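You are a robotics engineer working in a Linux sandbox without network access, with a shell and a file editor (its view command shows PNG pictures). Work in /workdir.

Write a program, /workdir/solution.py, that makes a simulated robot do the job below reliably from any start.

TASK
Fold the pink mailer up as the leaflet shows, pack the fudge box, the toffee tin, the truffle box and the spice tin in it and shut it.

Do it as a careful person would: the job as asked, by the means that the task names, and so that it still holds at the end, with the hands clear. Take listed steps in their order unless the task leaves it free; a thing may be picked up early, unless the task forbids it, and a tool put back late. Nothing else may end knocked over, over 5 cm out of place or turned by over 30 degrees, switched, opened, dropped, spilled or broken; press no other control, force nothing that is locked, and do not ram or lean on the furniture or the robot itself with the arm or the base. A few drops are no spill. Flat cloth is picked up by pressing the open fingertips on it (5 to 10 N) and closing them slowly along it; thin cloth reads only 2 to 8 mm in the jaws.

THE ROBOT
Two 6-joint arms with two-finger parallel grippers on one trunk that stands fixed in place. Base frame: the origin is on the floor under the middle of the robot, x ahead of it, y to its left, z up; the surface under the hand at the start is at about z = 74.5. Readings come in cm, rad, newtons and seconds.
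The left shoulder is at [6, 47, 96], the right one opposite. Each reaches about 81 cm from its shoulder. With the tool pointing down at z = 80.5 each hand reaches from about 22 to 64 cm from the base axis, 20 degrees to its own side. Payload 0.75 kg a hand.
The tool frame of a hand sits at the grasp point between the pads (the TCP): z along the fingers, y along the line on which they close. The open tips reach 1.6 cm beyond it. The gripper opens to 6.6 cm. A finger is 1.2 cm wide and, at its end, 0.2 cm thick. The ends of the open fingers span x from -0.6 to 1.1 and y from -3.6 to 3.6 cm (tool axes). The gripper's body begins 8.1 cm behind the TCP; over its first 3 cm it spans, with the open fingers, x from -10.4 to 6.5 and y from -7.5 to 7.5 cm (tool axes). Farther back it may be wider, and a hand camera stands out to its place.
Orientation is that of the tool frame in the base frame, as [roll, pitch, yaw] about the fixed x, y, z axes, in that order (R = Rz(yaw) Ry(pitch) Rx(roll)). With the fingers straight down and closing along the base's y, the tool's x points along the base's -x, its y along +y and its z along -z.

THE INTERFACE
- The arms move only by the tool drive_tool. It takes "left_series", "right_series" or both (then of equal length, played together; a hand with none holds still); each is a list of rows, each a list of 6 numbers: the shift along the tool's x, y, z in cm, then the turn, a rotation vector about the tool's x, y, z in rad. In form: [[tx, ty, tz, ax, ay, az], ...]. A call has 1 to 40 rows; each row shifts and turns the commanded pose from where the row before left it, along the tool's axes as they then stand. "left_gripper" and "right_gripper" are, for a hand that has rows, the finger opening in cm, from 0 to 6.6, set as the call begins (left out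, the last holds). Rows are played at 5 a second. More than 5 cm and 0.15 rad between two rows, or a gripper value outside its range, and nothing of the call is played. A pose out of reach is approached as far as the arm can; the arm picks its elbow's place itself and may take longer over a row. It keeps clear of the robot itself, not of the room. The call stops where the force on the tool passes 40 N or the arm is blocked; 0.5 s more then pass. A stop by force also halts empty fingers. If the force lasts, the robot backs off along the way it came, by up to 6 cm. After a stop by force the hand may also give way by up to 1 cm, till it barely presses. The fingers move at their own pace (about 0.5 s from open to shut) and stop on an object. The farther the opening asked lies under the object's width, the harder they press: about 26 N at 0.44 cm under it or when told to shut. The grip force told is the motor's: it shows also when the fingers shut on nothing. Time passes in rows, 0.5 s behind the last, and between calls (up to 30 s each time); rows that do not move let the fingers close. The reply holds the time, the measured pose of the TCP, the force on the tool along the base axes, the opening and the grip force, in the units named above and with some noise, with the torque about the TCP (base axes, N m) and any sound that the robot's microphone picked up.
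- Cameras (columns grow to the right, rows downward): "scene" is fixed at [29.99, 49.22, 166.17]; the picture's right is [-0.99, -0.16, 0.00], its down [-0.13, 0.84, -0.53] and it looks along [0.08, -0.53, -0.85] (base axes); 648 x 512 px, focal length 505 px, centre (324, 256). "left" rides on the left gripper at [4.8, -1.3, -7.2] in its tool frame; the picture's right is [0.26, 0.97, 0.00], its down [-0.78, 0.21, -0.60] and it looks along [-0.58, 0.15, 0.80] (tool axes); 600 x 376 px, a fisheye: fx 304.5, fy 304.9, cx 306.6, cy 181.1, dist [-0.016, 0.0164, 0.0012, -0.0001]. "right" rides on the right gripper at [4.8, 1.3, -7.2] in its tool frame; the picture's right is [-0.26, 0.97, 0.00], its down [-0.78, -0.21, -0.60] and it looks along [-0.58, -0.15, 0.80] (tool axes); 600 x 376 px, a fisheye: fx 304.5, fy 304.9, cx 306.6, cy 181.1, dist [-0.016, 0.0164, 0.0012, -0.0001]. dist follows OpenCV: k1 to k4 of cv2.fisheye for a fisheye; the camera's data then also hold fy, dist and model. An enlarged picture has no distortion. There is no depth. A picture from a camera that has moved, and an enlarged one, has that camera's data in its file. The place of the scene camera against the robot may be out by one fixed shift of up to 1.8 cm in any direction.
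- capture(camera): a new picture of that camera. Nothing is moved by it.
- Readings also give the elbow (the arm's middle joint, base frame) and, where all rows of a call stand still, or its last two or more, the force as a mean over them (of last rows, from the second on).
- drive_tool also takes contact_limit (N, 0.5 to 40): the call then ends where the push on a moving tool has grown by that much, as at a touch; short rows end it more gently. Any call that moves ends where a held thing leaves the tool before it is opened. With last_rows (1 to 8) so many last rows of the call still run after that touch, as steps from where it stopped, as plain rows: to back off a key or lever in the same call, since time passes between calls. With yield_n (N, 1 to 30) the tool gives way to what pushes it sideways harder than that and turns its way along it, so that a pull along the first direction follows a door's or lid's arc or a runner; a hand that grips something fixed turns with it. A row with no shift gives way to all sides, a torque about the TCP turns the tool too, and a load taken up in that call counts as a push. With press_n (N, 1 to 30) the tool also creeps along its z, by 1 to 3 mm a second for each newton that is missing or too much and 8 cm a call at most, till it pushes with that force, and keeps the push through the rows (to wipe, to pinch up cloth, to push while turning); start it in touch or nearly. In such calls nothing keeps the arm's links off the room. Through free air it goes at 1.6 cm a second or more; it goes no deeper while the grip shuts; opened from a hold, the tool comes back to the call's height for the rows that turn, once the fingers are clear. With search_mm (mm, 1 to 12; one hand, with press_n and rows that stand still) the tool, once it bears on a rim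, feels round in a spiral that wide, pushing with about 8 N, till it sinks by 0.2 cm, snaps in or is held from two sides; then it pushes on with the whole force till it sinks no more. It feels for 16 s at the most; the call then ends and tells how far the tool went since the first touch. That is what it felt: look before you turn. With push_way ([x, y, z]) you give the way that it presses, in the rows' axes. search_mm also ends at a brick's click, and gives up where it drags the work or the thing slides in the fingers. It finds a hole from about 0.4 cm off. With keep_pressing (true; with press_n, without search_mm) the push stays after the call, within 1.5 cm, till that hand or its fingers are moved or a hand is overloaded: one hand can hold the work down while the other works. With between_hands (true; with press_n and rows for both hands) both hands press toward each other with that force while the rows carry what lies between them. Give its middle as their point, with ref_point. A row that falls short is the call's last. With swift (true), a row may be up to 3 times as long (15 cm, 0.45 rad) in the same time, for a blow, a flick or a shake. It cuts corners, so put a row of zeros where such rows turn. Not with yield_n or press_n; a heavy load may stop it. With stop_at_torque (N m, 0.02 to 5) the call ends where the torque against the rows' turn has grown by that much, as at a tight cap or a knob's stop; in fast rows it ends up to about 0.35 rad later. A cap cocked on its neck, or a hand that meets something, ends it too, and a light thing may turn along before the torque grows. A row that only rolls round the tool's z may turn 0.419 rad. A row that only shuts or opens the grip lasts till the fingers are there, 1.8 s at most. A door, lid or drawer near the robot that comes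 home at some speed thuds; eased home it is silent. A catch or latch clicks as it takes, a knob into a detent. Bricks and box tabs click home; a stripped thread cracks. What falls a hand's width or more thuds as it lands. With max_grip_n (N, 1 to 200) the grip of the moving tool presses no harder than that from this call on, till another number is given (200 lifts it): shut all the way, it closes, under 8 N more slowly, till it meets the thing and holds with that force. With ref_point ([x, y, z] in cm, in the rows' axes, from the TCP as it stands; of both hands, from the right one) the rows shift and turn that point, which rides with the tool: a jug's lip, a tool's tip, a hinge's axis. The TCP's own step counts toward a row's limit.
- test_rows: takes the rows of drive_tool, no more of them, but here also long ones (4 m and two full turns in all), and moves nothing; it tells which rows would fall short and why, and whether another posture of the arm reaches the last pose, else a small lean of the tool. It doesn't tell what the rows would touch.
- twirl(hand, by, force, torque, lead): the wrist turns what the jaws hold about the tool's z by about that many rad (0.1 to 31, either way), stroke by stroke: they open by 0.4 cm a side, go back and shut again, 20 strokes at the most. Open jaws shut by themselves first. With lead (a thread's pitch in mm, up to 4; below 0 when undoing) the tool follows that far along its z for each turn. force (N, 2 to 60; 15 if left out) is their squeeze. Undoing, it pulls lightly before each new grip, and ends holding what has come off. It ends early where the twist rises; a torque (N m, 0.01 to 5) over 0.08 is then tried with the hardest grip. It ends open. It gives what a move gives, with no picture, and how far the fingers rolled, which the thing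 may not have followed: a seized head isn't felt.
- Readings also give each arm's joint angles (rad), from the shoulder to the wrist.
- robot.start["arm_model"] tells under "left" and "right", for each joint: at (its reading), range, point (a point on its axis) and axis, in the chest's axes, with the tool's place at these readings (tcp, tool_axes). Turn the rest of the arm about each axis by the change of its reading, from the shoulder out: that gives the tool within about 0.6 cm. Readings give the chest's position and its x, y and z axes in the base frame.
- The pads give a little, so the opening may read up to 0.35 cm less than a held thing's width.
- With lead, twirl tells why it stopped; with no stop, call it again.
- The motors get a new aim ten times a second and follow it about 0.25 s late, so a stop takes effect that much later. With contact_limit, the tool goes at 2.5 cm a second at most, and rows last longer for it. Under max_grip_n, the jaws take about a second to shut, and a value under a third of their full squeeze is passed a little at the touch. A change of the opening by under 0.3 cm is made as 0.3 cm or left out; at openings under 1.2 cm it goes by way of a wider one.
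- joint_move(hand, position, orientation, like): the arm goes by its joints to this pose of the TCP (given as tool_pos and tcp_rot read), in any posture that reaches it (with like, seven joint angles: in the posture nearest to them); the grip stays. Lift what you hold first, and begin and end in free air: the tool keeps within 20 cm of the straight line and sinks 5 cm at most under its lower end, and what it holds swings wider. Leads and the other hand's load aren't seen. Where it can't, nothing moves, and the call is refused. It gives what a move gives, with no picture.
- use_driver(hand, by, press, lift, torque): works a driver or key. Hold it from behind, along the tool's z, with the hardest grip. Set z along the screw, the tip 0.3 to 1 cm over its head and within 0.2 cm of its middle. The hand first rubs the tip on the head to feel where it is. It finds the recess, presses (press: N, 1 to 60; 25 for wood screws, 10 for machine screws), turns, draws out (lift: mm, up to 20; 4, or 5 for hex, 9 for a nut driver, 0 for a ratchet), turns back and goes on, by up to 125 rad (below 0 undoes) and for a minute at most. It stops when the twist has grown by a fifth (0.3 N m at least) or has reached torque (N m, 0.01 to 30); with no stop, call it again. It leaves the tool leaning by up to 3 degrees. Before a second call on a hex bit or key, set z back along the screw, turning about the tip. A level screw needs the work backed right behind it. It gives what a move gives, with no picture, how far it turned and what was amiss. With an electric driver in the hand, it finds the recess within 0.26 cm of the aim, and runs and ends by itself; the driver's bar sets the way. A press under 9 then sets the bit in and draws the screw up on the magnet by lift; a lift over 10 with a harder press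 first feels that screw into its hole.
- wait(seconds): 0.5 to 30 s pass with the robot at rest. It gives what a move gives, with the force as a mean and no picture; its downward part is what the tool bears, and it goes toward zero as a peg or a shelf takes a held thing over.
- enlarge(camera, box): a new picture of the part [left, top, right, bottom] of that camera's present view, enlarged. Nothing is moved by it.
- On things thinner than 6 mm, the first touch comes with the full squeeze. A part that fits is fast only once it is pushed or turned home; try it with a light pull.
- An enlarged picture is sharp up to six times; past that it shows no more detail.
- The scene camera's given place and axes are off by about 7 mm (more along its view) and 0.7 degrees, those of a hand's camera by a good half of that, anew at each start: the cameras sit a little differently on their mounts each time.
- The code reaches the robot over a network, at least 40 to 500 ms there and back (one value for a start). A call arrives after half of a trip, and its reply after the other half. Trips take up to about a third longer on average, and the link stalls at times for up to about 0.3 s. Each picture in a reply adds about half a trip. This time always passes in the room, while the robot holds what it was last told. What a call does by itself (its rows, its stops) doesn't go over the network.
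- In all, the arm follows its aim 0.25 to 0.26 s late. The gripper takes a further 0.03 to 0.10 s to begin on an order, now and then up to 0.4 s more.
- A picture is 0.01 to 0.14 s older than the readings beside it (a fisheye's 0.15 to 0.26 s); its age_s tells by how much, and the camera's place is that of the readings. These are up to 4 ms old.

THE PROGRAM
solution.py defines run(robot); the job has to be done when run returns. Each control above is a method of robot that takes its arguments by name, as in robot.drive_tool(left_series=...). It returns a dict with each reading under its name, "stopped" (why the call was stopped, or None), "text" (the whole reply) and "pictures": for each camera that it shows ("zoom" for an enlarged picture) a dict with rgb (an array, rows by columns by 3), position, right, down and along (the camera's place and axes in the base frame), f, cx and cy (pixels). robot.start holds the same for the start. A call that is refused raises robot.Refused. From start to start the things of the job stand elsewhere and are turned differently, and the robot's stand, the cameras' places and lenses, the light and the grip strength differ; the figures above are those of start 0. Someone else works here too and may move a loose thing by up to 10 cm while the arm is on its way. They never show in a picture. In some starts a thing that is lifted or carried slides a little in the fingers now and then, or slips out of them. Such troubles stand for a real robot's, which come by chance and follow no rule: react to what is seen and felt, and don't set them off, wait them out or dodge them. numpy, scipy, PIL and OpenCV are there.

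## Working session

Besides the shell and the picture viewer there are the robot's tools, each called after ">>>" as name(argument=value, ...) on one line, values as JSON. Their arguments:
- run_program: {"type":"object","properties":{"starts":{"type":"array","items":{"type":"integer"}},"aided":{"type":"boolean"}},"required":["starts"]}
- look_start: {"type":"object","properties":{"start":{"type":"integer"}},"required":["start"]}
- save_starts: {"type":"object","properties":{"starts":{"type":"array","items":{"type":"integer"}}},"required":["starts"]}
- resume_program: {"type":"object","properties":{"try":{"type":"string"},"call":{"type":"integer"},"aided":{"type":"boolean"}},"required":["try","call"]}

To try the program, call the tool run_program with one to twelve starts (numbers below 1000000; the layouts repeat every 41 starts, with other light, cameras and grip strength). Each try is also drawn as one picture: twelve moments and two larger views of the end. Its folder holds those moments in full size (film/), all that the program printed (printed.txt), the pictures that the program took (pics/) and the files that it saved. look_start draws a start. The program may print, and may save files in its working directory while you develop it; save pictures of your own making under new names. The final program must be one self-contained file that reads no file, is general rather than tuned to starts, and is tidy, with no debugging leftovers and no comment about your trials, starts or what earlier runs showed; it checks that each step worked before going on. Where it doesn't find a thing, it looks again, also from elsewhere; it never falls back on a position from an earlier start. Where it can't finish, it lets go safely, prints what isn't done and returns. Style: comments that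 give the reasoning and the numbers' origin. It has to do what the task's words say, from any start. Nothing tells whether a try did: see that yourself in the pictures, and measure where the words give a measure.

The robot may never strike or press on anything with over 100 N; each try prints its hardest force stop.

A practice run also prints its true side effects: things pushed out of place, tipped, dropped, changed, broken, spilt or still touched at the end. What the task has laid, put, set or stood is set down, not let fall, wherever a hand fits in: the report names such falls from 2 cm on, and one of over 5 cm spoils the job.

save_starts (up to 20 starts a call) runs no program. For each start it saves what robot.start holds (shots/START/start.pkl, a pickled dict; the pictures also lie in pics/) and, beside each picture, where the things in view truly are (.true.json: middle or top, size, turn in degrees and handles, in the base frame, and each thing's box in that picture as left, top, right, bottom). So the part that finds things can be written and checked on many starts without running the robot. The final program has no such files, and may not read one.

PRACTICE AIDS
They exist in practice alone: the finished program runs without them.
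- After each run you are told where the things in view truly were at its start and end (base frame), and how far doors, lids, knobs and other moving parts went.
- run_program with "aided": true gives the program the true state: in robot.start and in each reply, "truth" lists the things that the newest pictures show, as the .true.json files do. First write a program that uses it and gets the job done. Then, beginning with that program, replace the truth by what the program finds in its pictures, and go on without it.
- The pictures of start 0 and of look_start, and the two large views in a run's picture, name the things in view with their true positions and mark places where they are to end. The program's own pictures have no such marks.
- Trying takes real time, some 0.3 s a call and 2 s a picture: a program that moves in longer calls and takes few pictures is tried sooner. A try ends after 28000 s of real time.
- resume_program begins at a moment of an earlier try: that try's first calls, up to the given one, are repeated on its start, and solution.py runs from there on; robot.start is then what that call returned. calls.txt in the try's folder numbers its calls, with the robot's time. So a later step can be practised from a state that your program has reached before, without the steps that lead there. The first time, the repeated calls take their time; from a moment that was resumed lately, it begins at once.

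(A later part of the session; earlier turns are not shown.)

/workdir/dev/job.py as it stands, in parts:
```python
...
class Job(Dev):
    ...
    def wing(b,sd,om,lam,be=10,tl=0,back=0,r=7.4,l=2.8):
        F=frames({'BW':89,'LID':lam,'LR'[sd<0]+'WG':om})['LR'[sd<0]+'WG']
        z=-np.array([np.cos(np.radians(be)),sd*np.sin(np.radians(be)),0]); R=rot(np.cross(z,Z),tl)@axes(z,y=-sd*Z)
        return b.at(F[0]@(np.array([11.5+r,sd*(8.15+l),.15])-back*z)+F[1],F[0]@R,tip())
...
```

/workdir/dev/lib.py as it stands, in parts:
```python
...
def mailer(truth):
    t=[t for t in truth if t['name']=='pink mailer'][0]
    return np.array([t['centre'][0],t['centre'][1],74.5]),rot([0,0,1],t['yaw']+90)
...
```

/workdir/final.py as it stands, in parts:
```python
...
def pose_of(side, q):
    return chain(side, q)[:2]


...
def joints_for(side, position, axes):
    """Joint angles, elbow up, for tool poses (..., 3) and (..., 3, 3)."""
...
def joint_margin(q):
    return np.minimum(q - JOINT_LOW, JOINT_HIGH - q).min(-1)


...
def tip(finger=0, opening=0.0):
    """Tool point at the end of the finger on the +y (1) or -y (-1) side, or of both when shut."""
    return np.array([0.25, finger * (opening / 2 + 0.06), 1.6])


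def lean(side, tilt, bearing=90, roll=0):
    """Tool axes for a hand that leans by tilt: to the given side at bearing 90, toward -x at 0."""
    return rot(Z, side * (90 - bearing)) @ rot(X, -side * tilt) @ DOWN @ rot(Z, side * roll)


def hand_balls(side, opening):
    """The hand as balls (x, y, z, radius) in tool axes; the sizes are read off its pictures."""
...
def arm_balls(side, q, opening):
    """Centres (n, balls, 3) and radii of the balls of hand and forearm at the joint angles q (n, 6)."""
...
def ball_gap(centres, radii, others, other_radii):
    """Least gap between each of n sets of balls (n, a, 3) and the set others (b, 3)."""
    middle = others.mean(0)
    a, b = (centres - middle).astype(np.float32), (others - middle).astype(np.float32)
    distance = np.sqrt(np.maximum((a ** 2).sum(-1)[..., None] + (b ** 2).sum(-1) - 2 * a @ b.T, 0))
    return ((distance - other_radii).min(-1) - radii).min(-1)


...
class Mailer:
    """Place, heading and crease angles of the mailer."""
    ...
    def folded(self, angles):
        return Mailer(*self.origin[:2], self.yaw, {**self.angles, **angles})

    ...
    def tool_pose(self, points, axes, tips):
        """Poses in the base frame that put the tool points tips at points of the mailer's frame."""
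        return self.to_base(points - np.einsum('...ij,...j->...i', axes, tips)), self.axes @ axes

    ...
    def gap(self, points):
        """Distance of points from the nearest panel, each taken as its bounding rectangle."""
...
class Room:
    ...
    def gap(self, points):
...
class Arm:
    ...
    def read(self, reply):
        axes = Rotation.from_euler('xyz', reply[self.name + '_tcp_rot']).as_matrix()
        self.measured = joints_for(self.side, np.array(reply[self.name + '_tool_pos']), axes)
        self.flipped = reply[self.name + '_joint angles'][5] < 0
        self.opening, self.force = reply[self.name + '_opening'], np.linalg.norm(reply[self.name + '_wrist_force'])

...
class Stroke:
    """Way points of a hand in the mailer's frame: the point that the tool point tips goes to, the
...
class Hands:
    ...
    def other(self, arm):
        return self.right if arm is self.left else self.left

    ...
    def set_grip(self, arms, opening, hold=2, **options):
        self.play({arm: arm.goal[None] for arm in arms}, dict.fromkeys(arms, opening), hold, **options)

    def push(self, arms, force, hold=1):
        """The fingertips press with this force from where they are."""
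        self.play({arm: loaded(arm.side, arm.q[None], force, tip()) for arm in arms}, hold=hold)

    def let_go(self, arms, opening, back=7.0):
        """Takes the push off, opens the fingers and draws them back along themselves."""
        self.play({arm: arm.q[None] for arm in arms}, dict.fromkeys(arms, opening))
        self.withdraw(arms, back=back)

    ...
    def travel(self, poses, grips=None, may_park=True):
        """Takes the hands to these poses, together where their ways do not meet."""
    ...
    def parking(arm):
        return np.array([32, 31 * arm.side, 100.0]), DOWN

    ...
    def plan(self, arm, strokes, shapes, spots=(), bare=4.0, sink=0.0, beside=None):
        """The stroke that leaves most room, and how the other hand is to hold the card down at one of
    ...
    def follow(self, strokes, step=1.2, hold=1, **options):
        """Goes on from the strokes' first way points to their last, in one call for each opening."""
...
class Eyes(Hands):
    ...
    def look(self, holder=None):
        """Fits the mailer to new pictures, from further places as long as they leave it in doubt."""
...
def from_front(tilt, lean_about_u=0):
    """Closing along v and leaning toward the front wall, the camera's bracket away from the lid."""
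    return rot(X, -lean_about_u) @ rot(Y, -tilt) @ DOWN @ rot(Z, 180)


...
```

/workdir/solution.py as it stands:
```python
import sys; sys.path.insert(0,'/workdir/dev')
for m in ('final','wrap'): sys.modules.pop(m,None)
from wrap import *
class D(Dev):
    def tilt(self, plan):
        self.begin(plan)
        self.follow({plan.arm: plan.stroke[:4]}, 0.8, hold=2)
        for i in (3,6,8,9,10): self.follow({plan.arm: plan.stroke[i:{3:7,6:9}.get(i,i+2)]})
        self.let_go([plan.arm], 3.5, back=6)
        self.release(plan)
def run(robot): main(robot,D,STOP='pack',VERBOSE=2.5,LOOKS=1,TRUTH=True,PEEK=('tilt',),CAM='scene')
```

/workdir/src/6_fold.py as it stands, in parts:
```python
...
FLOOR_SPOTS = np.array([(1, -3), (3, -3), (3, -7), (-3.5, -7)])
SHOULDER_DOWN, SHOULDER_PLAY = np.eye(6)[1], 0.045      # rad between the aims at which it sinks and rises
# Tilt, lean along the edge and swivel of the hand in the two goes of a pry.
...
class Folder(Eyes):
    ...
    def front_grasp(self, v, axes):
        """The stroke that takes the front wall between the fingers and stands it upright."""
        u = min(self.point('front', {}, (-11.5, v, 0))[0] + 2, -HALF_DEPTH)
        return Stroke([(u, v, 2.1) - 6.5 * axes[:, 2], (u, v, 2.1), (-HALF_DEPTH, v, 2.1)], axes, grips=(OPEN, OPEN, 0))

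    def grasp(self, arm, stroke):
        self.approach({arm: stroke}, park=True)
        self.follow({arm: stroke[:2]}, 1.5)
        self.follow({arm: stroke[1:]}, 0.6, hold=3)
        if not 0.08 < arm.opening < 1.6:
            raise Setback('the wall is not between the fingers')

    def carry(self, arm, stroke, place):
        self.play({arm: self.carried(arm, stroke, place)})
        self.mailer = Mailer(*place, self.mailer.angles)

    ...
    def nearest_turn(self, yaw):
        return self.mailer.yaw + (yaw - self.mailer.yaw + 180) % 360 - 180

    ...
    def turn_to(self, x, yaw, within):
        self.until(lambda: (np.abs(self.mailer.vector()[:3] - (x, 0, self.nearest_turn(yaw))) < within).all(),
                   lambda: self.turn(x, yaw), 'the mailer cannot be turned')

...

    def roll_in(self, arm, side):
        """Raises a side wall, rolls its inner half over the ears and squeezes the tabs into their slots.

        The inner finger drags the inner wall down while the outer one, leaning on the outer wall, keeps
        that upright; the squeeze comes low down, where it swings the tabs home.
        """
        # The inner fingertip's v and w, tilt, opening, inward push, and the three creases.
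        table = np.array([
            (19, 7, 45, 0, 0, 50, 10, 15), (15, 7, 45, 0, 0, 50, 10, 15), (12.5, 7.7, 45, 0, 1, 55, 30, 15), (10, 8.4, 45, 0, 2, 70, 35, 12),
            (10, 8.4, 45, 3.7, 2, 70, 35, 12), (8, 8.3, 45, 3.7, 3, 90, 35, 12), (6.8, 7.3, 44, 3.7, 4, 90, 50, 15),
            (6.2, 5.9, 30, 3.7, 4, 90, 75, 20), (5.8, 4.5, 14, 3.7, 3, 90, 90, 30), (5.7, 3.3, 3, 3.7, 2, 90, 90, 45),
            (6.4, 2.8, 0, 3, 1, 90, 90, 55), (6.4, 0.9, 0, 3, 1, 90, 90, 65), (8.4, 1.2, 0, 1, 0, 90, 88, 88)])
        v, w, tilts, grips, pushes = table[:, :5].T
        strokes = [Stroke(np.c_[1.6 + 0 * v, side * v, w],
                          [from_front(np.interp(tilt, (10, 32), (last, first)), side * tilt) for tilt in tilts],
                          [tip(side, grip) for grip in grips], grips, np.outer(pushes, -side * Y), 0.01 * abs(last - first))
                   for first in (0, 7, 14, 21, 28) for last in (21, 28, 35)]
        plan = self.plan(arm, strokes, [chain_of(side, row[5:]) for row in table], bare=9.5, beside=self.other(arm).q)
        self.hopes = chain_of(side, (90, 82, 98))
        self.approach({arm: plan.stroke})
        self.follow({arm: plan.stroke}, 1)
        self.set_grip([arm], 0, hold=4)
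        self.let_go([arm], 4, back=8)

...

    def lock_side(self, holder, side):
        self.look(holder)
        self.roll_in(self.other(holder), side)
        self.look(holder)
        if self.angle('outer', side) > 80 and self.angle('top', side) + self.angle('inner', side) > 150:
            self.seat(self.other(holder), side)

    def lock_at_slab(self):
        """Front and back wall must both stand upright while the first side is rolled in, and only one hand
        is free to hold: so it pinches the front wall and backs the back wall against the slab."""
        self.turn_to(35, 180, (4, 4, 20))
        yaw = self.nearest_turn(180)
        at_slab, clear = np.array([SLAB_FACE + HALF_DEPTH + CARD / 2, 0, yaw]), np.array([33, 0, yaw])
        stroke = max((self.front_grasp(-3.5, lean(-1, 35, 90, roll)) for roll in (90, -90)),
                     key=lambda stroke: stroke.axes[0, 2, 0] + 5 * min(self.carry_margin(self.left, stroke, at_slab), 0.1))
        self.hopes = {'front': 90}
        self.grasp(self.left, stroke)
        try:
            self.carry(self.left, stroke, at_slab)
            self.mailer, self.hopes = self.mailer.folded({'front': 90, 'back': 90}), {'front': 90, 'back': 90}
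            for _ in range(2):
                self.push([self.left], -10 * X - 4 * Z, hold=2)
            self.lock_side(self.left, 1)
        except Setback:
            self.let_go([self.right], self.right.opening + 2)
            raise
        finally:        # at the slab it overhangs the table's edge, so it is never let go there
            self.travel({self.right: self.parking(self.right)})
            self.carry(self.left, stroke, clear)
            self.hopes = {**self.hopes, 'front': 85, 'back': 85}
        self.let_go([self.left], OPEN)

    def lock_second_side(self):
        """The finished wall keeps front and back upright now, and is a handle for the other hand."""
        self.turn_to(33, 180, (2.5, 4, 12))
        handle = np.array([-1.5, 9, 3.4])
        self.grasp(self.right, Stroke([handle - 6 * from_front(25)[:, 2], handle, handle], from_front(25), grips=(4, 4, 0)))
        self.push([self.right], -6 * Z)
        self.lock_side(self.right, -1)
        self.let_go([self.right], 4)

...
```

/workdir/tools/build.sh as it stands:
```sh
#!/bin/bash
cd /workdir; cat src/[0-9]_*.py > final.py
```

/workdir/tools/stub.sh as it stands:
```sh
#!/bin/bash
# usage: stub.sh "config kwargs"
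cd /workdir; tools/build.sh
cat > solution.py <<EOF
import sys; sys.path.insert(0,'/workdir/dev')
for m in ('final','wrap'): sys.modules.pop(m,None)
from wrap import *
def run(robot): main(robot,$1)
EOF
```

>>> resume_program(try="runs/121_start5", call=48, aided=true)

```text
start 5: the program ran to its end; ended at 116 s after 26 calls; force stops 0; side effects: none; picture: runs/122_start5/film.png
truly, at the start (base frame, cm): pink mailer middle [33.4, -2.4, 74.6], turned -93.0 degrees; fudge box middle [41.5, 40.4, 76.3], turned 143.0 degrees; pink mailer inside top [33.8, -2.4, 74.8], turned -93.0 degrees; toffee tin middle [35.6, 33.6, 76.3], turned 132.0 degrees; truffle box middle [34.4, -45.9, 76.3], turned 6.0 degrees; spice tin middle [34.0, -36.9, 76.3], turned -5.0 degrees; pink mailer left outer wall middle [34.2, 9.8, 74.6], turned to -0.0 degrees (shut 90.0, open 0.0); pink mailer left wall top middle [34.4, 13.1, 74.6], turned to 0.0 degrees (shut 90.0, open 0.0); pink mailer left inner wall middle [34.6, 16.2, 74.6], turned to 0.0 degrees (shut 90.0, open 0.0); pink mailer left front ear middle [25.7, 9.6, 74.6], turned to -0.0 degrees (shut 90.0, open 0.0); pink mailer left back ear middle [42.5, 8.6, 74.6], turned to 0.0 degrees (shut 90.0, open 0.0); pink mailer right inner wall middle [32.3, -21.0, 74.6], turned to 0.0 degrees (shut 90.0, open 0.0); pink mailer right wall top middle [32.5, -17.8, 74.6], turned to 0.0 degrees (shut 90.0, open 0.0); pink mailer front wall middle [24.9, -1.9, 74.6], turned to 0.0 degrees (shut 90.0, open 0.0); pink mailer back wall middle [42.0, -2.9, 74.6], turned to -0.0 degrees (shut 90.0, open 0.0); pink mailer right outer wall middle [32.7, -14.6, 74.6], turned to -0.0 degrees (shut 90.0, open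 0.0)
truly, at the end (base frame, cm): pink mailer middle [32.6, -2.4, 74.7], turned -91.0 degrees; fudge box middle [41.5, 40.4, 76.3], turned 143.0 degrees; pink mailer inside top [33.0, -2.4, 74.8], turned -91.0 degrees; toffee tin middle [35.6, 33.6, 76.3], turned 132.0 degrees; truffle box middle [34.4, -45.9, 76.3], turned 6.0 degrees; spice tin middle [34.0, -36.9, 76.3], turned -5.0 degrees; pink mailer left lid wing middle [45.8, 7.7, 83.3], turned to -2.7 degrees (shut 90.0, open 0.0); pink mailer right lid wing middle [45.3, -13.0, 83.4], turned to 1.1 degrees (shut 90.0, open 0.0); pink mailer right back ear middle [39.8, -14.0, 76.8], turned to 0.3 degrees (shut 90.0, open 0.0); pink mailer left back ear middle [40.2, 8.9, 76.8], turned to 0.0 degrees (shut 90.0, open 0.0); pink mailer tuck flap middle [50.6, -2.7, 89.5], turned to 0.2 degrees (shut 90.0, open 0.0); pink mailer lid middle [45.5, -2.6, 83.3], turned to 0.8 degrees (shut 90.0, open 0.0); pink mailer right wall top middle [32.3, -17.9, 74.7], turned to -0.3 degrees (shut 90.0, open 0.0); pink mailer right outer wall middle [32.4, -14.7, 74.7], turned to -0.1 degrees (shut 90.0, open 0.0); pink mailer right inner wall middle [32.2, -21.1, 74.7], turned to 0.3 degrees (shut 90.0, open 0.0); pink mailer back wall middle [40.1, -2.6, 76.9], turned to 49.8 degrees (shut 90.0, open 0.0)
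truly, parts that move: pink mailer left outer wall turns from 90 (shut) to 0 (open) degrees: -0 at the start, -0 to -0 on the way, 0 at the end; pink mailer left wall top turns from 90 (shut) to 0 (open) degrees: 0 at the start, 0 to 0 on the way, -0 at the end; pink mailer left inner wall turns from 90 (shut) to 0 (open) degrees: 0 at the start, 0 to 0 on the way, -0 at the end; pink mailer left front ear turns from 90 (shut) to 0 (open) degrees: -0 at the start, -0 to -0 on the way, -0 at the end; pink mailer left back ear turns from 90 (shut) to 0 (open) degrees: 0 at the start, 0 to 0 on the way, 0 at the end; pink mailer right inner wall turns from 90 (shut) to 0 (open) degrees: 0 at the start, 0 to 0.5 on the way, 0.3 at the end; pink mailer right wall top turns from 90 (shut) to 0 (open) degrees: 0 at the start, -0.3 to 0.4 on the way, -0.3 at the end; pink mailer front wall turns from 90 (shut) to 0 (open) degrees: 0 at the start, 0 to 0 on the way, 0 at the end
resumed 48 0.018 raise_back_wall [33.6,-2.5,-4] LW=19
     51 follow r[  1.8 -17.6   0.5]g0.0 [33.5,-2.3,-3] 
     53 push r[  1.8 -17.6   0.5]g0.0 [33.5,-2.3,-3] 
     55 follow l[17.8 10.2  1.9]g4.5 [33.5,-2.3,-3] 
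     57 follow l[17.9  9.8  1.8]g0.2 [33.6,-2.3,-4] LW=45
     59 follow l[10.7 10.3 11.2]g0.2 [32.6,-2.4,-1 TILT3] lid=12 LW=16
     61 follow l[ 2.9 10.4 12.2]g0.2 [32.6,-2.4,-1 TILT1] lid=11 LW=-14
     63 follow l[-0.7 10.3 11. ]g0.2 [32.6,-2.4,-1] lid=10 LW=-22
     65 follow l[ 9.  10.6 11.2]g0.2 [32.6,-2.4,-1] lid=-5 LW=-22
     67 follow l[12.1 10.7  9.6]g0.2 [32.6,-2.4,-1 TILT2] LW=-9
     69 let_go l[11.9 10.7  9.5]g3.5 [32.6,-2.4,-1] back=50 LW=-3
lift_lid 0 l1.1 r1.2 r0.6:  74 t116 [32.6,-2.4,-1] back=50 LW=-3 | 0.12 [ -2.9   2.1 -15.2] VIS back=44/50
```

```bash
cd /workdir && tools/stub.sh "STOP='pack',VERBOSE=2.5,LOOKS=17,TRUTH=True,PEEK=('lock_at_slab','lock_second_side')"
```

```text
(no output)
```

>>> resume_program(try="runs/122_start5", call=74, aided=true)

```text
start 5: the program ran to its end; ended at 755 s after 250 calls; force stops 1, the hardest at 40 N; side effects: none; picture: runs/123_start5/film.png
truly, at the start (base frame, cm): pink mailer middle [33.4, -2.4, 74.6], turned -93.0 degrees; fudge box middle [41.5, 40.4, 76.3], turned 143.0 degrees; pink mailer inside top [33.8, -2.4, 74.8], turned -93.0 degrees; toffee tin middle [35.6, 33.6, 76.3], turned 132.0 degrees; truffle box middle [34.4, -45.9, 76.3], turned 6.0 degrees; spice tin middle [34.0, -36.9, 76.3], turned -5.0 degrees; pink mailer left outer wall middle [34.2, 9.8, 74.6], turned to -0.0 degrees (shut 90.0, open 0.0); pink mailer left wall top middle [34.4, 13.1, 74.6], turned to 0.0 degrees (shut 90.0, open 0.0); pink mailer left inner wall middle [34.6, 16.2, 74.6], turned to 0.0 degrees (shut 90.0, open 0.0); pink mailer left front ear middle [25.7, 9.6, 74.6], turned to -0.0 degrees (shut 90.0, open 0.0); pink mailer left back ear middle [42.5, 8.6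, 74.6], turned to 0.0 degrees (shut 90.0, open 0.0); pink mailer right inner wall middle [32.3, -21.0, 74.6], turned to 0.0 degrees (shut 90.0, open 0.0); pink mailer right wall top middle [32.5, -17.8, 74.6], turned to 0.0 degrees (shut 90.0, open 0.0); pink mailer front wall middle [24.9, -1.9, 74.6], turned to 0.0 degrees (shut 90.0, open 0.0); pink mailer back wall middle [42.0, -2.9, 74.6], turned to -0.0 degrees (shut 90.0, open 0.0); pink mailer right outer wall middle [32.7, -14.6, 74.6], turned to -0.0 degrees (shut 90.0, open 0.0)
truly, at the end (base frame, cm): pink mailer middle [32.7, -0.3, 74.6], turned 95.0 degrees; fudge box middle [41.5, 40.4, 76.3], turned 143.0 degrees; pink mailer inside top [32.3, -0.3, 74.8], turned 95.0 degrees; toffee tin middle [35.6, 33.6, 76.3], turned 132.0 degrees; truffle box middle [34.4, -45.9, 76.3], turned 6.0 degrees; spice tin middle [34.0, -36.9, 76.3], turned -5.0 degrees; pink mailer left wall top middle [33.6, -9.3, 80.4], turned to 92.1 degrees (shut 90.0, open 0.0); pink mailer left lid wing middle [28.0, -11.1, 86.0], turned to 2.3 degrees (shut 90.0, open 0.0); pink mailer left outer wall middle [33.6, -9.6, 77.6], turned to 89.5 degrees (shut 90.0, open 0.0); pink mailer left inner wall middle [33.5, -8.9, 77.6], turned to 87.2 degrees (shut 90.0, open 0.0); pink mailer lid middle [27.0, -0.8, 85.9], turned to 0.8 degrees (shut 90.0, open 0.0); pink mailer front wall middle [38.4, 0.2, 77.5], turned to 89.1 degrees (shut 90.0, open 0.0); pink mailer right wall top middle [31.9, 8.7, 80.4], turned to 90.5 degrees (shut 90.0, open 0.0); pink mailer tuck flap middle [27.0, -0.8, 94.0], turned to 0.2 degrees (shut 90.0, open 0.0); pink mailer right lid wing middle [26.1, 9.4, 86.0], turned to 1.3 degrees (shut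 90.0, open 0.0); pink mailer back wall middle [27.1, -0.8, 77.6], turned to 89.0 degrees (shut 90.0, open 0.0)
truly, parts that move: pink mailer left outer wall turns from 90 (shut) to 0 (open) degrees: -0 at the start, -0 to 90.6 on the way, 89.5 at the end; pink mailer left wall top turns from 90 (shut) to 0 (open) degrees: 0 at the start, -0.1 to 98.7 on the way, 92.1 at the end; pink mailer left inner wall turns from 90 (shut) to 0 (open) degrees: 0 at the start, 0 to 108.2 on the way, 87.2 at the end; pink mailer left front ear turns from 90 (shut) to 0 (open) degrees: -0 at the start, -0 to 94.2 on the way, 89.5 at the end; pink mailer left back ear turns from 90 (shut) to 0 (open) degrees: 0 at the start, 0 to 95 on the way, 89.5 at the end; pink mailer right inner wall turns from 90 (shut) to 0 (open) degrees: 0 at the start, 0 to 109.5 on the way, 88.8 at the end; pink mailer right wall top turns from 90 (shut) to 0 (open) degrees: 0 at the start, -0.3 to 98.9 on the way, 90.5 at the end; pink mailer front wall turns from 90 (shut) to 0 (open) degrees: 0 at the start, 0 to 92.4 on the way, 89.1 at the end
  2.6]g0.2 [24.4,-0.2,185 TILT2] front=86 back=88 RB=85 RF=83 RW=5
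     275 push l[-6.7 -3.1  2.7]g0.2 [24.2,-0.3,184 TILT2] front=86 RB=86 RF=83
     276 push l[-6.6 -3.1  2.7]g0.2 [24.1,-0.3,184 TILT2] front=86 RB=86 RF=83
 278 t643 [24.1,-0.3,184 TILT2] LB=87~ | 0.68  VIS front=93/86
     280 follow r[1.3 9.6 8.9]g0.0 [24.1,-0.3,184 TILT2] LO=85 LF=89
     281 follow r[1.  7.6 3.9]g3.8 [24.1,-0.2,184 TILT2] LO=91 LT=96 LI=34 LB=95 LF=94
   NOTE 282 ['stopped in row 4 (right hand): the held thing left the tool; the commanded pose is now the measured ']
     283 follow r[1.1 8.  1.5]g3.0 [24.2,-0.1,184 TILT2] LO=90 LT=99 LI=58 LB=90 LF=91
     284 follow r[1.2 8.7 1.7]g1.6 [24.2,-0.1,184 TILT2] LO=89 LT=75 LI=96 LB=89 LF=89
     285 set_grip r[1.1 9.  1.6]g0.8 [24.2,0.0,184 TILT2] LO=90 LT=72 LI=108 LB=90 LF=90
     286 let_go r[1.2 9.  1.6]g4.1 [24.2,0.0,184 TILT2] LO=90 LT=77 LI=102 LB=90 LF=90
 289 t672 [24.2,-0.1,184 TILT2] LO=90 LT=79 LI=100 LF=90 | 0.49  VIS front=93/86
   NOTE 291 ['heard: click, click']
     291 follow r[-2.5  8.5  6.4]g0.0 [24.2,-0.1,184 TILT2] LT=92 LI=88
     294 carry l[-14.6  -2.1   2.5]g0.2 [32.8,-0.1,184 TILT1] LT=92 LI=87
     295 let_go l[-5.5 -2.8  2.7]g6.6 [32.7,-0.1,185] LT=92 LI=87
lock_at_slab 1 r0.3 r0.1:  299 t693 [32.7,-0.1,185] LT=92 LI=87 RW=1 | 0.65  VIS LT=77/92 LI=99/87
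     301 follow r[-1.5  9.   3.3]g4.0 [32.7,-0.1,185] 
     302 follow r[-1.5  9.   3.2]g0.8 [32.7,-0.1,185] 
     303 push r[-1.5  9.   3.2]g0.8 [32.7,-0.1,185] 
 305 t708 [32.7,-0.1,185]  | 0.76  
     307 follow l[ 1.4 -9.7  8.7]g0.0 [32.7,-0.1,185] RO=83 RB=89
     308 follow l[ 1.5 -7.2  3.6]g3.8 [32.7,-0.3,185] RO=90 RT=99 RI=31 RB=90 RF=90
   NOTE 309 ['stopped in row 3 (left hand): the held thing left the tool; the commanded pose is now the measured o']
     310 follow l[ 1.7 -7.6  1.1]g3.0 [32.7,-0.4,185] RO=90 RT=99 RI=60 RB=90 RF=90
     311 follow l[ 1.7 -8.7  1.1]g1.0 [32.7,-0.3,185] RO=90 RT=69 RI=110 RB=90 RF=90
     312 set_grip l[ 1.7 -8.8  1.1]g0.8 [32.7,-0.2,185] RO=90 RT=73 RI=107 RB=90 RF=90
     313 let_go l[ 1.4 -8.9  1. ]g4.0 [32.7,-0.2,185] RO=90 RT=77 RI=102 RB=90 RF=90
 316 t733 [32.7,-0.3,185] RO=90 RT=78 RI=101 | 0.67  VIS RT=-5/78 RI=-7/101 RF=84/90
   NOTE 318 ['heard: click, click']
     318 follow l[-2.4 -8.5  6.2]g0.0 [32.7,-0.3,185] RT=90 RI=90 RB=90
     320 let_go r[-1.7  8.9  3.1]g3.9 [32.7,-0.3,185] RT=90 RI=89
lock_second_side 0 l0.8 l0.2:  324 t754 [32.7,-0.3,185] RT=90 RI=89 RB=90 | 0.71  VIS RB=80/90
```

```bash
cd /workdir && sed -n 1,45p runs/123_start5/printed.txt | cut -c1-210 | awk '/ 275 push/{exit}1'
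```

```text
resumed 74 0.013 raise_back_wall [32.9,-2.6,-1] front=8 back=50 LF=-3 LW=-3
drag 0:  81 t131 [35.0,-1.9,0] front=0? | 0.63  
pry 0 l0.4 l0.2 r0.5 r0.2:  101 t170 [35.0,-1.9,0] LF=26 | 0.56  
tilt 1 l0.4 r0.5 r0.3:  113 t199 [35.0,-2.0,0] front=9 | 0.52  VIS front=15/9
tilt 2 l0.4 r0.4 r0.2:  125 t224 [35.0,-2.1,0]  | 0.57  VIS front=15/10
bend_front_plan 3 l0.7 r0.8:  133 t248 [35.4,-2.0,-3] front=46 | 0.55  
fold_ear 0 l0.5:  141 t273 [35.5,-2.0,-3] LB=80 | 0.43 [ 0.1 -0.5 -0.1] 
fold_ear 0 l0.4:  149 t297 [35.4,-2.0,-3] front=40 LF=84 | 0.33  
 152 t303 [35.4,-2.0,-3] front=40 LF=84 | 0.32  
 155 t313 [35.4,-2.0,-3] front=40 LF=84 | 0.32  
 158 t323 [35.4,-2.0,-3] front=40 LF=84 | 0.31 ±LF4  VIS LF=15/84
fold_ear 0 r0.5:  166 t355 [35.5,-2.1,-3] RB=81 | 0.54  
fold_ear 0 r0.8:  174 t380 [35.7,-2.0,-3] RF=82 | 0.05 [  -6.1    8.  -130.5] VIS front=9/39 RF=0/82
lift_side 0 l0.2:  194 t423 [35.7,-2.1,-4] LT=8 | 0.63  
 197 t426 [35.7,-2.1,-4] LT=8 | 0.63  
lift_side 1 l1.0:  205 t452 [35.8,-2.4,-4] back=42 LO=55 LT=12 | 0.61  
 208 t456 [35.8,-2.4,-4] back=42 LO=55 LT=12 | 0.59  
lift_side 0 r0.3:  228 t498 [35.8,-2.3,-4] RT=7 | 0.58  
 231 t502 [35.8,-2.3,-4] RT=7 | 0.56  
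lift_side 1 r1.1:  239 t532 [35.9,-2.3,-4] RO=56 RI=14 | 0.08 ±RO7 [  -0.8    3.4 -136.3] VIS RO=-4/56 RI=-1/14
turn 0:  248 t568 [33.9,0.9,174] front=46 back=50 | 0.53  
     251 follow l[-7.8 -3.1  2.4]g6.5 [33.9,0.9,174] RB=81
     252 follow l[-6.5 -3.   3.5]g0.2 [34.8,0.3,179] front=88 back=48 RO=50 RB=81
     253 carry l[ 4.3 -1.7  3.4]g0.2 [24.3,-0.2,182] front=90 back=84 LF=87 RO=49 RB=82 RF=87
     254 push l[-6.  -2.8  3.4]g0.2 [23.3,-0.3,181] LF=87 RO=49 RB=86 RF=87
     255 push l[-5.7 -2.7  3.5]g0.2 [23.2,-0.3,180 TILT1] LF=88 RO=50 RB=87 RF=88
 257 t596 [23.2,-0.3,180 TILT1] LB=88~ LF=88 RB=87 | 0.58  VIS RB=82/87
   NOTE 259 ['stopped in row 11 (right hand): the force on the tool passed its limit at 40 N (the readings are fro']
     260 let_go r[ 0.7 12.4  7.7]g1.9 [23.4,0.3,180 TILT3] LO=67 LT=5 LI=2 LW=12 RB=84
     263 carry l[-14.7  -2.2   3.4]g0.2 [32.1,-1.1,181] front=86 back=53 LB=80 LF=84 RB=81 RF=83
turn 0 r0.3: Trying again: stopped in row 11 (right hand): the force on the tool passed its limit at 40 N (the readings are from after the stop); the commanded pose is now the measured one
 270 t622 [32.3,0.8,187] front=52 back=58 LB=80 RB=81 RF=78 | 0.49  VIS back=52/58 RB=87/81 RF=85/78
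     272 follow l[-7.5 -3.1  2.2]g6.6 [32.3,0.8,187] back=52
     273 follow l[-6.  -3.1  2.4]g0.3 [32.6,0.6,191 TILT1] front=83 back=51
     274 carry l[ 2.2 -2.8  2.6]g0.2 [24.4,-0.2,185 TILT2] front=86 back=88 RB=85 RF=83 RW=5
```

```bash
cd /workdir && cat > /tmp/h.py <<'E'
from wrap import *
from final import *
m=Mailer(23.2,0,180,{'front':90,'back':90,'right outer':50,'right top':10,'right inner':14,'left outer':50,'left top':10,'left inner':14,**{f'{s} {e} ear':87 for s in('left','right') for e in('front','back')}})
table = np.array([(19, 7, 45, 0), (15, 7, 45, 0), (12.5, 7.7, 45, 0), (10, 8.4, 45, 0),(8, 8.3, 45, 3.7), (6.8, 7.3, 44, 3.7),(6.2, 5.9, 30, 3.7), (5.8, 4.5, 14, 3.7), (5.7, 3.3, 3, 3.7),(6.4, 2.8, 0, 3), (6.4, 0.9, 0, 3), (8.4, 1.2, 0, 1)])
def roller(first,last):
    C=[];R=[]
    for v,w,t,g in table:
        q=joints_for(-1,*m.tool_pose(np.array([1.6,v,w]),from_front(np.interp(t,(10,32),(last,first)),t),tip(1,g))); c,r=arm_balls(-1,q[None],g); C.append(c[0]);R.append(r)
    return np.concatenate(C),np.concatenate(R)
RB=roller(21,21)
for roll in(90,-90):
  for v in(-1,-3.5,-6):
    row=[]
    for t in(5,15,25,35,45,55):
        ax=lean(-1,t,90,roll); out=[]
        for g,u in((6.6,-7.5),(0,-5.65)):
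            q=joints_for(1,*m.tool_pose(np.array([u,v,2.4]),ax,tip())); c,r=arm_balls(1,q[None],g); own=np.linalg.norm(np.r_[hand_balls(1,g)[:,:3],np.full((6,3),99)]-tip(),axis=1)>7.5
            out.append((m.gap(c)[0]-r)[own].min())
        row.append(f"{t}:{out[0]:4.1f},{out[1]:4.1f} r{ball_gap(c,r,*RB)[0]:4.1f} j{joint_margin(q):.1f}")
    print(roll,'bracket','down' if ax[2,0]>0 else 'up  ',v,' | '.join(row))
E
tools/py /tmp/h.py
```

```text
90 bracket up   -1 5: 3.2, 3.2 r-4.3 j0.5 | 15: 2.8, 2.9 r-2.5 j0.6 | 25: 1.5, 1.6 r 0.2 j0.4 | 35: 0.6, 0.6 r 2.1 j0.2 | 45: 0.3, 0.3 r 3.3 j0.3 | 55:-1.1,-1.2 r 4.3 j0.4
90 bracket up   -3.5 5: 3.2, 3.2 r-2.3 j0.6 | 15: 2.3, 2.2 r-0.4 j0.5 | 25: 0.7, 0.6 r 1.7 j0.3 | 35:-0.5,-0.8 r 3.7 j0.2 | 45:-0.8,-1.3 r 5.6 j0.4 | 55:-1.3,-3.0 r 6.5 j0.3
90 bracket up   -6 5: 1.7, 1.5 r-1.2 j0.6 | 15: 0.0,-0.2 r 1.1 j0.5 | 25:-0.8,-1.5 r 3.3 j0.3 | 35:-0.2,-1.3 r 5.5 j0.3 | 45:-0.9,-1.7 r 7.7 j0.4 | 55:-1.2,-1.3 r 8.7 j0.3
-90 bracket down -1 5: 2.8, 2.6 r-0.5 j0.4 | 15: 0.2,-0.2 r 0.6 j0.6 | 25:-1.1,-2.1 r 1.4 j0.3 | 35:-0.3,-1.7 r 2.5 j0.2 | 45: 0.4,-1.4 r 3.9 j0.3 | 55:-0.6,-1.6 r 5.1 j0.5
-90 bracket down -3.5 5: 1.7, 1.5 r 0.9 j0.4 | 15: 0.1,-0.3 r 1.7 j0.5 | 25: 0.5,-0.3 r 3.0 j0.3 | 35:-0.3,-1.1 r 4.5 j0.2 | 45:-0.5,-1.4 r 6.1 j0.4 | 55:-1.3,-3.2 r 7.1 j0.6
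-90 bracket down -6 5: 2.0, 1.8 r 2.0 j0.5 | 15: 1.5, 1.6 r 3.4 j0.5 | 25: 1.3, 0.9 r 5.0 j0.3 | 35: 0.2,-0.4 r 6.7 j0.3 | 45:-1.3,-1.8 r 8.4 j0.4 | 55:-1.5,-1.5 r 9.1 j0.6
```

```bash
cd /workdir && python3 - <<'E'
p='src/6_fold.py'; s=open(p).read()
s=s.replace("def roll_in(self, arm, side):","def roll_in(self, arm, side, midway):")
s=s.replace('''        self.follow({arm: plan.stroke}, 1)
        self.set_grip([arm], 0, hold=4)''','''        self.follow({arm: plan.stroke[:4]}, 1)
        midway()
        self.follow({arm: plan.stroke[3:]}, 1)
        self.set_grip([arm], 0, hold=4)''')
s=s.replace('''    def lock_side(self, holder, side):
        self.look(holder)
        self.roll_in(self.other(holder), side)''','''    def lock_side(self, holder, side, midway=lambda: None):
        self.look(holder)
        self.roll_in(self.other(holder), side, midway)''')
a=s.index("    def lock_at_slab"); b=s.index("    def lock_second_side")
s=s[:a]+'''    def back_against_slab(self):
        position, axes = pose_of(1, self.left.goal)
        hold = Stroke([(position - self.mailer.origin) @ self.mailer.axes], self.mailer.axes.T @ axes, tips=0)
        self.carry(self.left, hold, np.array([AT_SLAB, self.mailer.origin[1], self.nearest_turn(180)]))
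        self.mailer = self.mailer.folded({'back': 90})
        for _ in range(2):
            self.push([self.left], -10 * X - 4 * Z, hold=2)

    def lock_at_slab(self):
        """Front and back wall must both stand upright while the first side is rolled in, and only one hand
        is free to hold: so it pinches the front wall and backs the back wall against the slab, the last
        bit of the way only when the side wall has passed the edge of the lid's wing."""
        self.turn_to(35, 180, (4, 4, 20))
        near, clear = (np.array([x, 0, self.nearest_turn(180)]) for x in (AT_SLAB + 1.4, 33))
        stroke = self.front_grasp(-5.5, lean(-1, 15, 90, -90))
        self.hopes = {'front': 90}
        self.grasp(self.left, stroke)
        try:
            self.carry(self.left, stroke, near)
            self.hopes = {'front': 90, 'back': 79}
            self.mailer = self.mailer.folded(self.hopes)
            self.lock_side(self.left, 1, self.back_against_slab)
        except Setback:
            self.let_go([self.right], self.right.opening + 2)
            raise
        finally:        # at the slab it overhangs the table's edge, so it is never let go there
            self.travel({self.right: self.parking(self.right)})
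            self.carry(self.left, stroke, clear)
            self.hopes = {**self.hopes, 'front': 85, 'back': 85}
        self.let_go([self.left], OPEN)

'''+s[b:]
s=s.replace("SHOULDER_DOWN, SHOULDER_PLAY","AT_SLAB = SLAB_FACE + HALF_DEPTH + CARD / 2             # x of the mailer when its back wall lies against the slab\nSHOULDER_DOWN, SHOULDER_PLAY",1)
open(p,'w').write(s)
E
tools/stub.sh "VERBOSE=2.5,LOOKS=14,TRUTH=True,PEEK=('work_on_lid',)"
```

```text
(no output)
```

>>> resume_program(try="runs/123_start5", call=324, aided=true)

```text
start 5: the program ran to its end; ended at 1169 s after 155 calls; force stops 1, the hardest at 40 N; side effects: none; picture: runs/124_start5/film.png
truly, at the start (base frame, cm): pink mailer middle [33.4, -2.4, 74.6], turned -93.0 degrees; fudge box middle [41.5, 40.4, 76.3], turned 143.0 degrees; pink mailer inside top [33.8, -2.4, 74.8], turned -93.0 degrees; toffee tin middle [35.6, 33.6, 76.3], turned 132.0 degrees; truffle box middle [34.4, -45.9, 76.3], turned 6.0 degrees; spice tin middle [34.0, -36.9, 76.3], turned -5.0 degrees; pink mailer left outer wall middle [34.2, 9.8, 74.6], turned to -0.0 degrees (shut 90.0, open 0.0); pink mailer left wall top middle [34.4, 13.1, 74.6], turned to 0.0 degrees (shut 90.0, open 0.0); pink mailer left inner wall middle [34.6, 16.2, 74.6], turned to 0.0 degrees (shut 90.0, open 0.0); pink mailer left front ear middle [25.7, 9.6, 74.6], turned to -0.0 degrees (shut 90.0, open 0.0); pink mailer left back ear middle [42.5, 8.6, 74.6], turned to 0.0 degrees (shut 90.0, open 0.0); pink mailer right inner wall middle [32.3, -21.0, 74.6], turned to 0.0 degrees (shut 90.0, open 0.0); pink mailer right wall top middle [32.5, -17.8, 74.6], turned to 0.0 degrees (shut 90.0, open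 0.0); pink mailer front wall middle [24.9, -1.9, 74.6], turned to 0.0 degrees (shut 90.0, open 0.0); pink mailer back wall middle [42.0, -2.9, 74.6], turned to -0.0 degrees (shut 90.0, open 0.0); pink mailer right outer wall middle [32.7, -14.6, 74.6], turned to -0.0 degrees (shut 90.0, open 0.0)
truly, at the end (base frame, cm): pink mailer middle [29.3, -2.0, 74.6], turned -75.0 degrees; fudge box middle [28.1, 4.0, 75.8], turned 11.0 degrees; pink mailer inside top [29.7, -1.9, 74.8], turned -75.0 degrees; toffee tin middle [31.7, -1.2, 75.8], turned -108.0 degrees; truffle box middle [31.2, -7.8, 75.8], turned -161.0 degrees; spice tin middle [27.4, -3.3, 75.8], turned -82.0 degrees; pink mailer tuck flap middle [25.4, -3.0, 89.4], turned to -35.3 degrees (shut 90.0, open 0.0); pink mailer left lid wing middle [27.0, 6.0, 82.1], turned to 87.9 degrees (shut 90.0, open 0.0); pink mailer left wall top middle [27.0, 6.7, 80.4], turned to 91.9 degrees (shut 90.0, open 0.0); pink mailer left outer wall middle [26.9, 7.0, 77.6], turned to 89.5 degrees (shut 90.0, open 0.0); pink mailer right lid wing middle [31.3, -10.0, 82.1], turned to 87.9 degrees (shut 90.0, open 0.0); pink mailer left inner wall middle [27.1, 6.3, 77.6], turned to 87.4 degrees (shut 90.0, open 0.0); pink mailer right wall top middle [31.6, -10.7, 80.5], turned to 90.4 degrees (shut 90.0, open 0.0); pink mailer lid middle [30.4, -1.7, 83.7], turned to 52.7 degrees (shut 90.0, open 0.0); pink mailer right inner wall middle [31.5, -10.4, 77.6], turned to 88.9 degrees (shut 90.0, open 0.0); pink mailer right outer wall middle [31.7, -11.0, 77.6], turned to 89.5 degrees (shut 90.0, open 0.0)
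truly, parts that move: pink mailer left outer wall turns from 90 (shut) to 0 (open) degrees: -0 at the start, -0 to 90.6 on the way, 89.5 at the end; pink mailer left wall top turns from 90 (shut) to 0 (open) degrees: 0 at the start, -0.1 to 98.7 on the way, 91.9 at the end; pink mailer left inner wall turns from 90 (shut) to 0 (open) degrees: 0 at the start, 0 to 108.2 on the way, 87.4 at the end; pink mailer left front ear turns from 90 (shut) to 0 (open) degrees: -0 at the start, -0 to 94.2 on the way, 89.5 at the end; pink mailer left back ear turns from 90 (shut) to 0 (open) degrees: 0 at the start, 0 to 95 on the way, 89.5 at the end; pink mailer right inner wall turns from 90 (shut) to 0 (open) degrees: 0 at the start, 0 to 109.5 on the way, 88.9 at the end; pink mailer right wall top turns from 90 (shut) to 0 (open) degrees: 0 at the start, -0.3 to 98.9 on the way, 90.4 at the end; pink mailer front wall turns from 90 (shut) to 0 (open) degrees: 0 at the start, 0 to 92.4 on the way, 90 at the end
r[-2.8 -2.9 15.2]g6.6 l[6.5 1.9 1.9]g0.0 [37.4,1.0,369] lid=53 LB=90
     420 follow l[9.4 4.1 3.5]g0.0 [37.4,1.0,369] lid=53 LB=90
crease_flap 2 l0.4:  423 t1034 [37.4,1.0,369] lid=53 LB=90 RO=95~ | 0.55  VIS front=96/90 LB=97/90
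     425 follow l[6.6 1.8 2.1]g0.0 [37.5,1.0,369] 
     426 follow r[-1.2 -2.8  9.4]g6.6 l[5.7 1.7 1.9]g0.0 [36.7,0.8,371] 
   NOTE 427 ['stopped in row 7 (right hand): the held thing left the tool; the commanded pose is now the measured ']
     428 follow r[-2.1 -2.3  8.5]g4.7 l[6.8 1.7 3.3]g0.0 [36.7,1.1,370] lid=62 flap=-55 RO=90
     430 follow l[9.8 3.5 5.3]g0.0 [36.6,1.1,370] lid=46 flap=-27
tuck_flap 3 l0.3:  434 t1059 [29.8,-2.9,375] flap=-18 RO=90 | 0.56  VIS RO=95/90
     436 follow l[6.8 1.4 3.5]g0.0 [29.8,-2.9,375] flap=-20
     437 follow r[-0.8 -2.6 10.6]g6.6 l[6.1 1.4 3.3]g0.0 [29.6,-2.9,376] flap=-20
     438 follow r[-2.2 -2.4  8.1]g4.8 l[6.9 1.5 3.5]g0.0 [29.6,-2.8,376] lid=67 flap=-60
     440 follow l[9.8 3.6 5.2]g0.0 [29.5,-2.8,376] flap=-30
tuck_flap 4 l0.3:  443 t1081 [29.5,-2.8,376] flap=-30 | 0.70  VIS flap=-24/-30
     445 follow l[7.1 1.3 3.6]g0.0 [29.5,-2.8,376] 
     446 follow r[-0.8 -2.6 10.5]g6.6 l[6.3 1.1 3.8]g0.0 [29.5,-2.8,376] 
     447 follow r[-2.3 -2.3  7.9]g4.8 l[7.1 1.3 3.6]g0.0 [29.4,-2.6,375] lid=70 flap=-63
     449 follow l[9.8 3.4 5.2]g0.0 [29.3,-2.7,375] 
tuck_flap 5 l0.3:  452 t1102 [29.3,-2.7,375]  | 0.66  
     454 follow l[7.2 1.2 3.6]g0.0 [29.3,-2.7,375] LT=92 LI=87 LB=90
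     455 follow r[-0.6 -2.6 10.4]g6.6 l[6.3 1.2 3.6]g0.0 [29.3,-2.7,375] LT=92 LI=87 LB=90
     456 follow r[-2.3 -2.3  7.8]g4.9 l[6.9 1.3 3.5]g0.0 [29.3,-2.4,375] front=90 lid=72 flap=-65 LT=92 LI=87 LB=90
     458 follow l[9.9 3.4 5.5]g0.0 [29.3,-2.5,375] front=90 LT=92 LI=87 LB=90
tuck_flap 6 l0.3:  461 t1125 [29.3,-2.5,375] RB=90~ | 0.58  VIS RB=101/90
     463 follow l[7.4 1.2 3.6]g0.0 [29.3,-2.5,375] 
     464 follow r[-0.8 -2.9 10.1]g6.6 l[6.3 1.1 3.6]g0.0 [29.3,-2.5,375] 
     465 follow r[-2.2 -2.4  7.9]g4.9 l[7.  1.3 3.5]g0.0 [29.3,-2.3,375] lid=70 flap=-63
     467 follow l[10.   3.3  5.4]g0.0 [29.3,-2.2,375] 
tuck_flap 7 l0.3:  470 t1147 [29.3,-2.2,375]  | 0.61  
     472 follow l[7.2 1.1 3.7]g0.0 [29.3,-2.2,375] 
     473 follow r[-0.9 -3.  10.1]g6.6 l[6.3 1.2 3.5]g0.0 [29.3,-2.2,375] 
     474 follow r[-2.4 -2.3  7.7]g4.9 l[6.9 1.3 3.5]g0.0 [29.3,-2.0,375] front=90 lid=72 flap=-65
     476 follow l[10.1  3.3  5.5]g0.0 [29.3,-2.0,375] front=90
tuck_flap 8 l0.3:  479 t1168 [29.3,-2.0,375]  | 0.66
```

```bash
cd /workdir && cut -c1-200 runs/124_start5/printed.txt | awk '/ 425 follow/{exit}1'; ls runs/124_start5/film
```

```text
resumed 324 0.015 lock_sides [32.8,-0.3,185] front=89 back=90 LO=89 LT=92 LI=87 LB=90 LF=90 LW=2 RO=89 RT=90 RI=89 RB=90 RF=90
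turn 0:  333 t781 [39.8,0.7,361]  | 0.68  
pack_item 0:  347 t817 [39.8,0.8,361]  | 0.61  
pack_item 0:  362 t864 [39.8,0.8,361]  | 0.65  VIS LF=98/90
pack_item 0:  376 t901 [39.8,0.8,361]  | 0.64  
pack_item 0:  391 t946 [39.8,0.8,361]  | 0.66  
     393 follow l[ 5.8 10.2 14.3]g3.0 r[  5.9 -10.4  14.2]g3.0 [39.8,0.8,361] 
     394 follow l[ 5.7 10.1 14.2]g0.2 r[  5.9 -10.3  14.1]g0.2 [39.8,0.7,361] 
     396 follow l[-1.6  7.8 10. ]g0.3 r[-1.5 -7.9  9.6]g0.3 [40.4,0.7,362] LW=92 RW=92
     397 follow l[-10.2   8.   16.9]g2.5 r[-10.1  -8.1  16.7]g2.5 [40.3,0.8,363] lid=29 LW=82 RW=82
fold_wings 0:  401 t979 [40.3,0.8,363] lid=23 LW=52 RW=67 | 0.63  VIS RB=99/90 RF=95/90
     404 follow l[ 0.6  9.5 12.7]g3.0 r[ 0.3 -8.9 12.8]g3.0 [40.3,0.8,363] 
     405 follow l[ 0.6  9.4 12.7]g0.2 r[ 0.4 -8.7 12.8]g0.2 [40.4,0.8,363] 
   NOTE 406 ['left hand out of reach, approached as far as the arm can: row 23 (row 23: the arm would meet the rob', 'right hand out of reach, approached as far as the arm can: row 23 (row 23: the arm
fold_wings 1: Trying again: an arm fell short
   NOTE 408 ['left hand out of reach, approached as far as the arm can: row 3 (row 3: the arm would meet the robot', 'the left wrist leant on something, up to 16 N']
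   NOTE 409 ['the left wrist leant on something, up to 14 N']
   NOTE 410 ['right hand out of reach, approached as far as the arm can: row 3 (row 3: the arm would meet the robo', 'the left wrist leant on something, up to 12 N']
   NOTE 411 ['the left wrist leant on something, up to 13 N']
   anchor left [-31  11  13  -9  10  -4] [ -1  12  11 -10   0   0]
   anchor right [ 20 -36  16  -4   0  12] [ 1  0 12 -3  0  9]
 415 t1010 [39.2,1.6,372] lid=37 LB=95~ LW=86 RB=90 RW=86 | 0.62  VIS RB=97/90
     417 follow l[6.3 1.8 1.8]g0.0 [39.2,1.6,372] LB=90
     418 follow r[-2.8 -2.9 15.2]g6.6 l[6.5 1.9 1.9]g0.0 [37.4,1.0,369] lid=53 LB=90
     420 follow l[9.4 4.1 3.5]g0.0 [37.4,1.0,369] lid=53 LB=90
crease_flap 2 l0.4:  423 t1034 [37.4,1.0,369] lid=53 LB=90 RO=95~ | 0.55  VIS front=96/90 LB=97/90
00_116s.png
01_149s.png
02_180s.png
03_232s.png
04_297s.png
05_355s.png
06_446s.png
07_525s.png
08_658s.png
09_817s.png
10_967s.png
11_1169s.png
```

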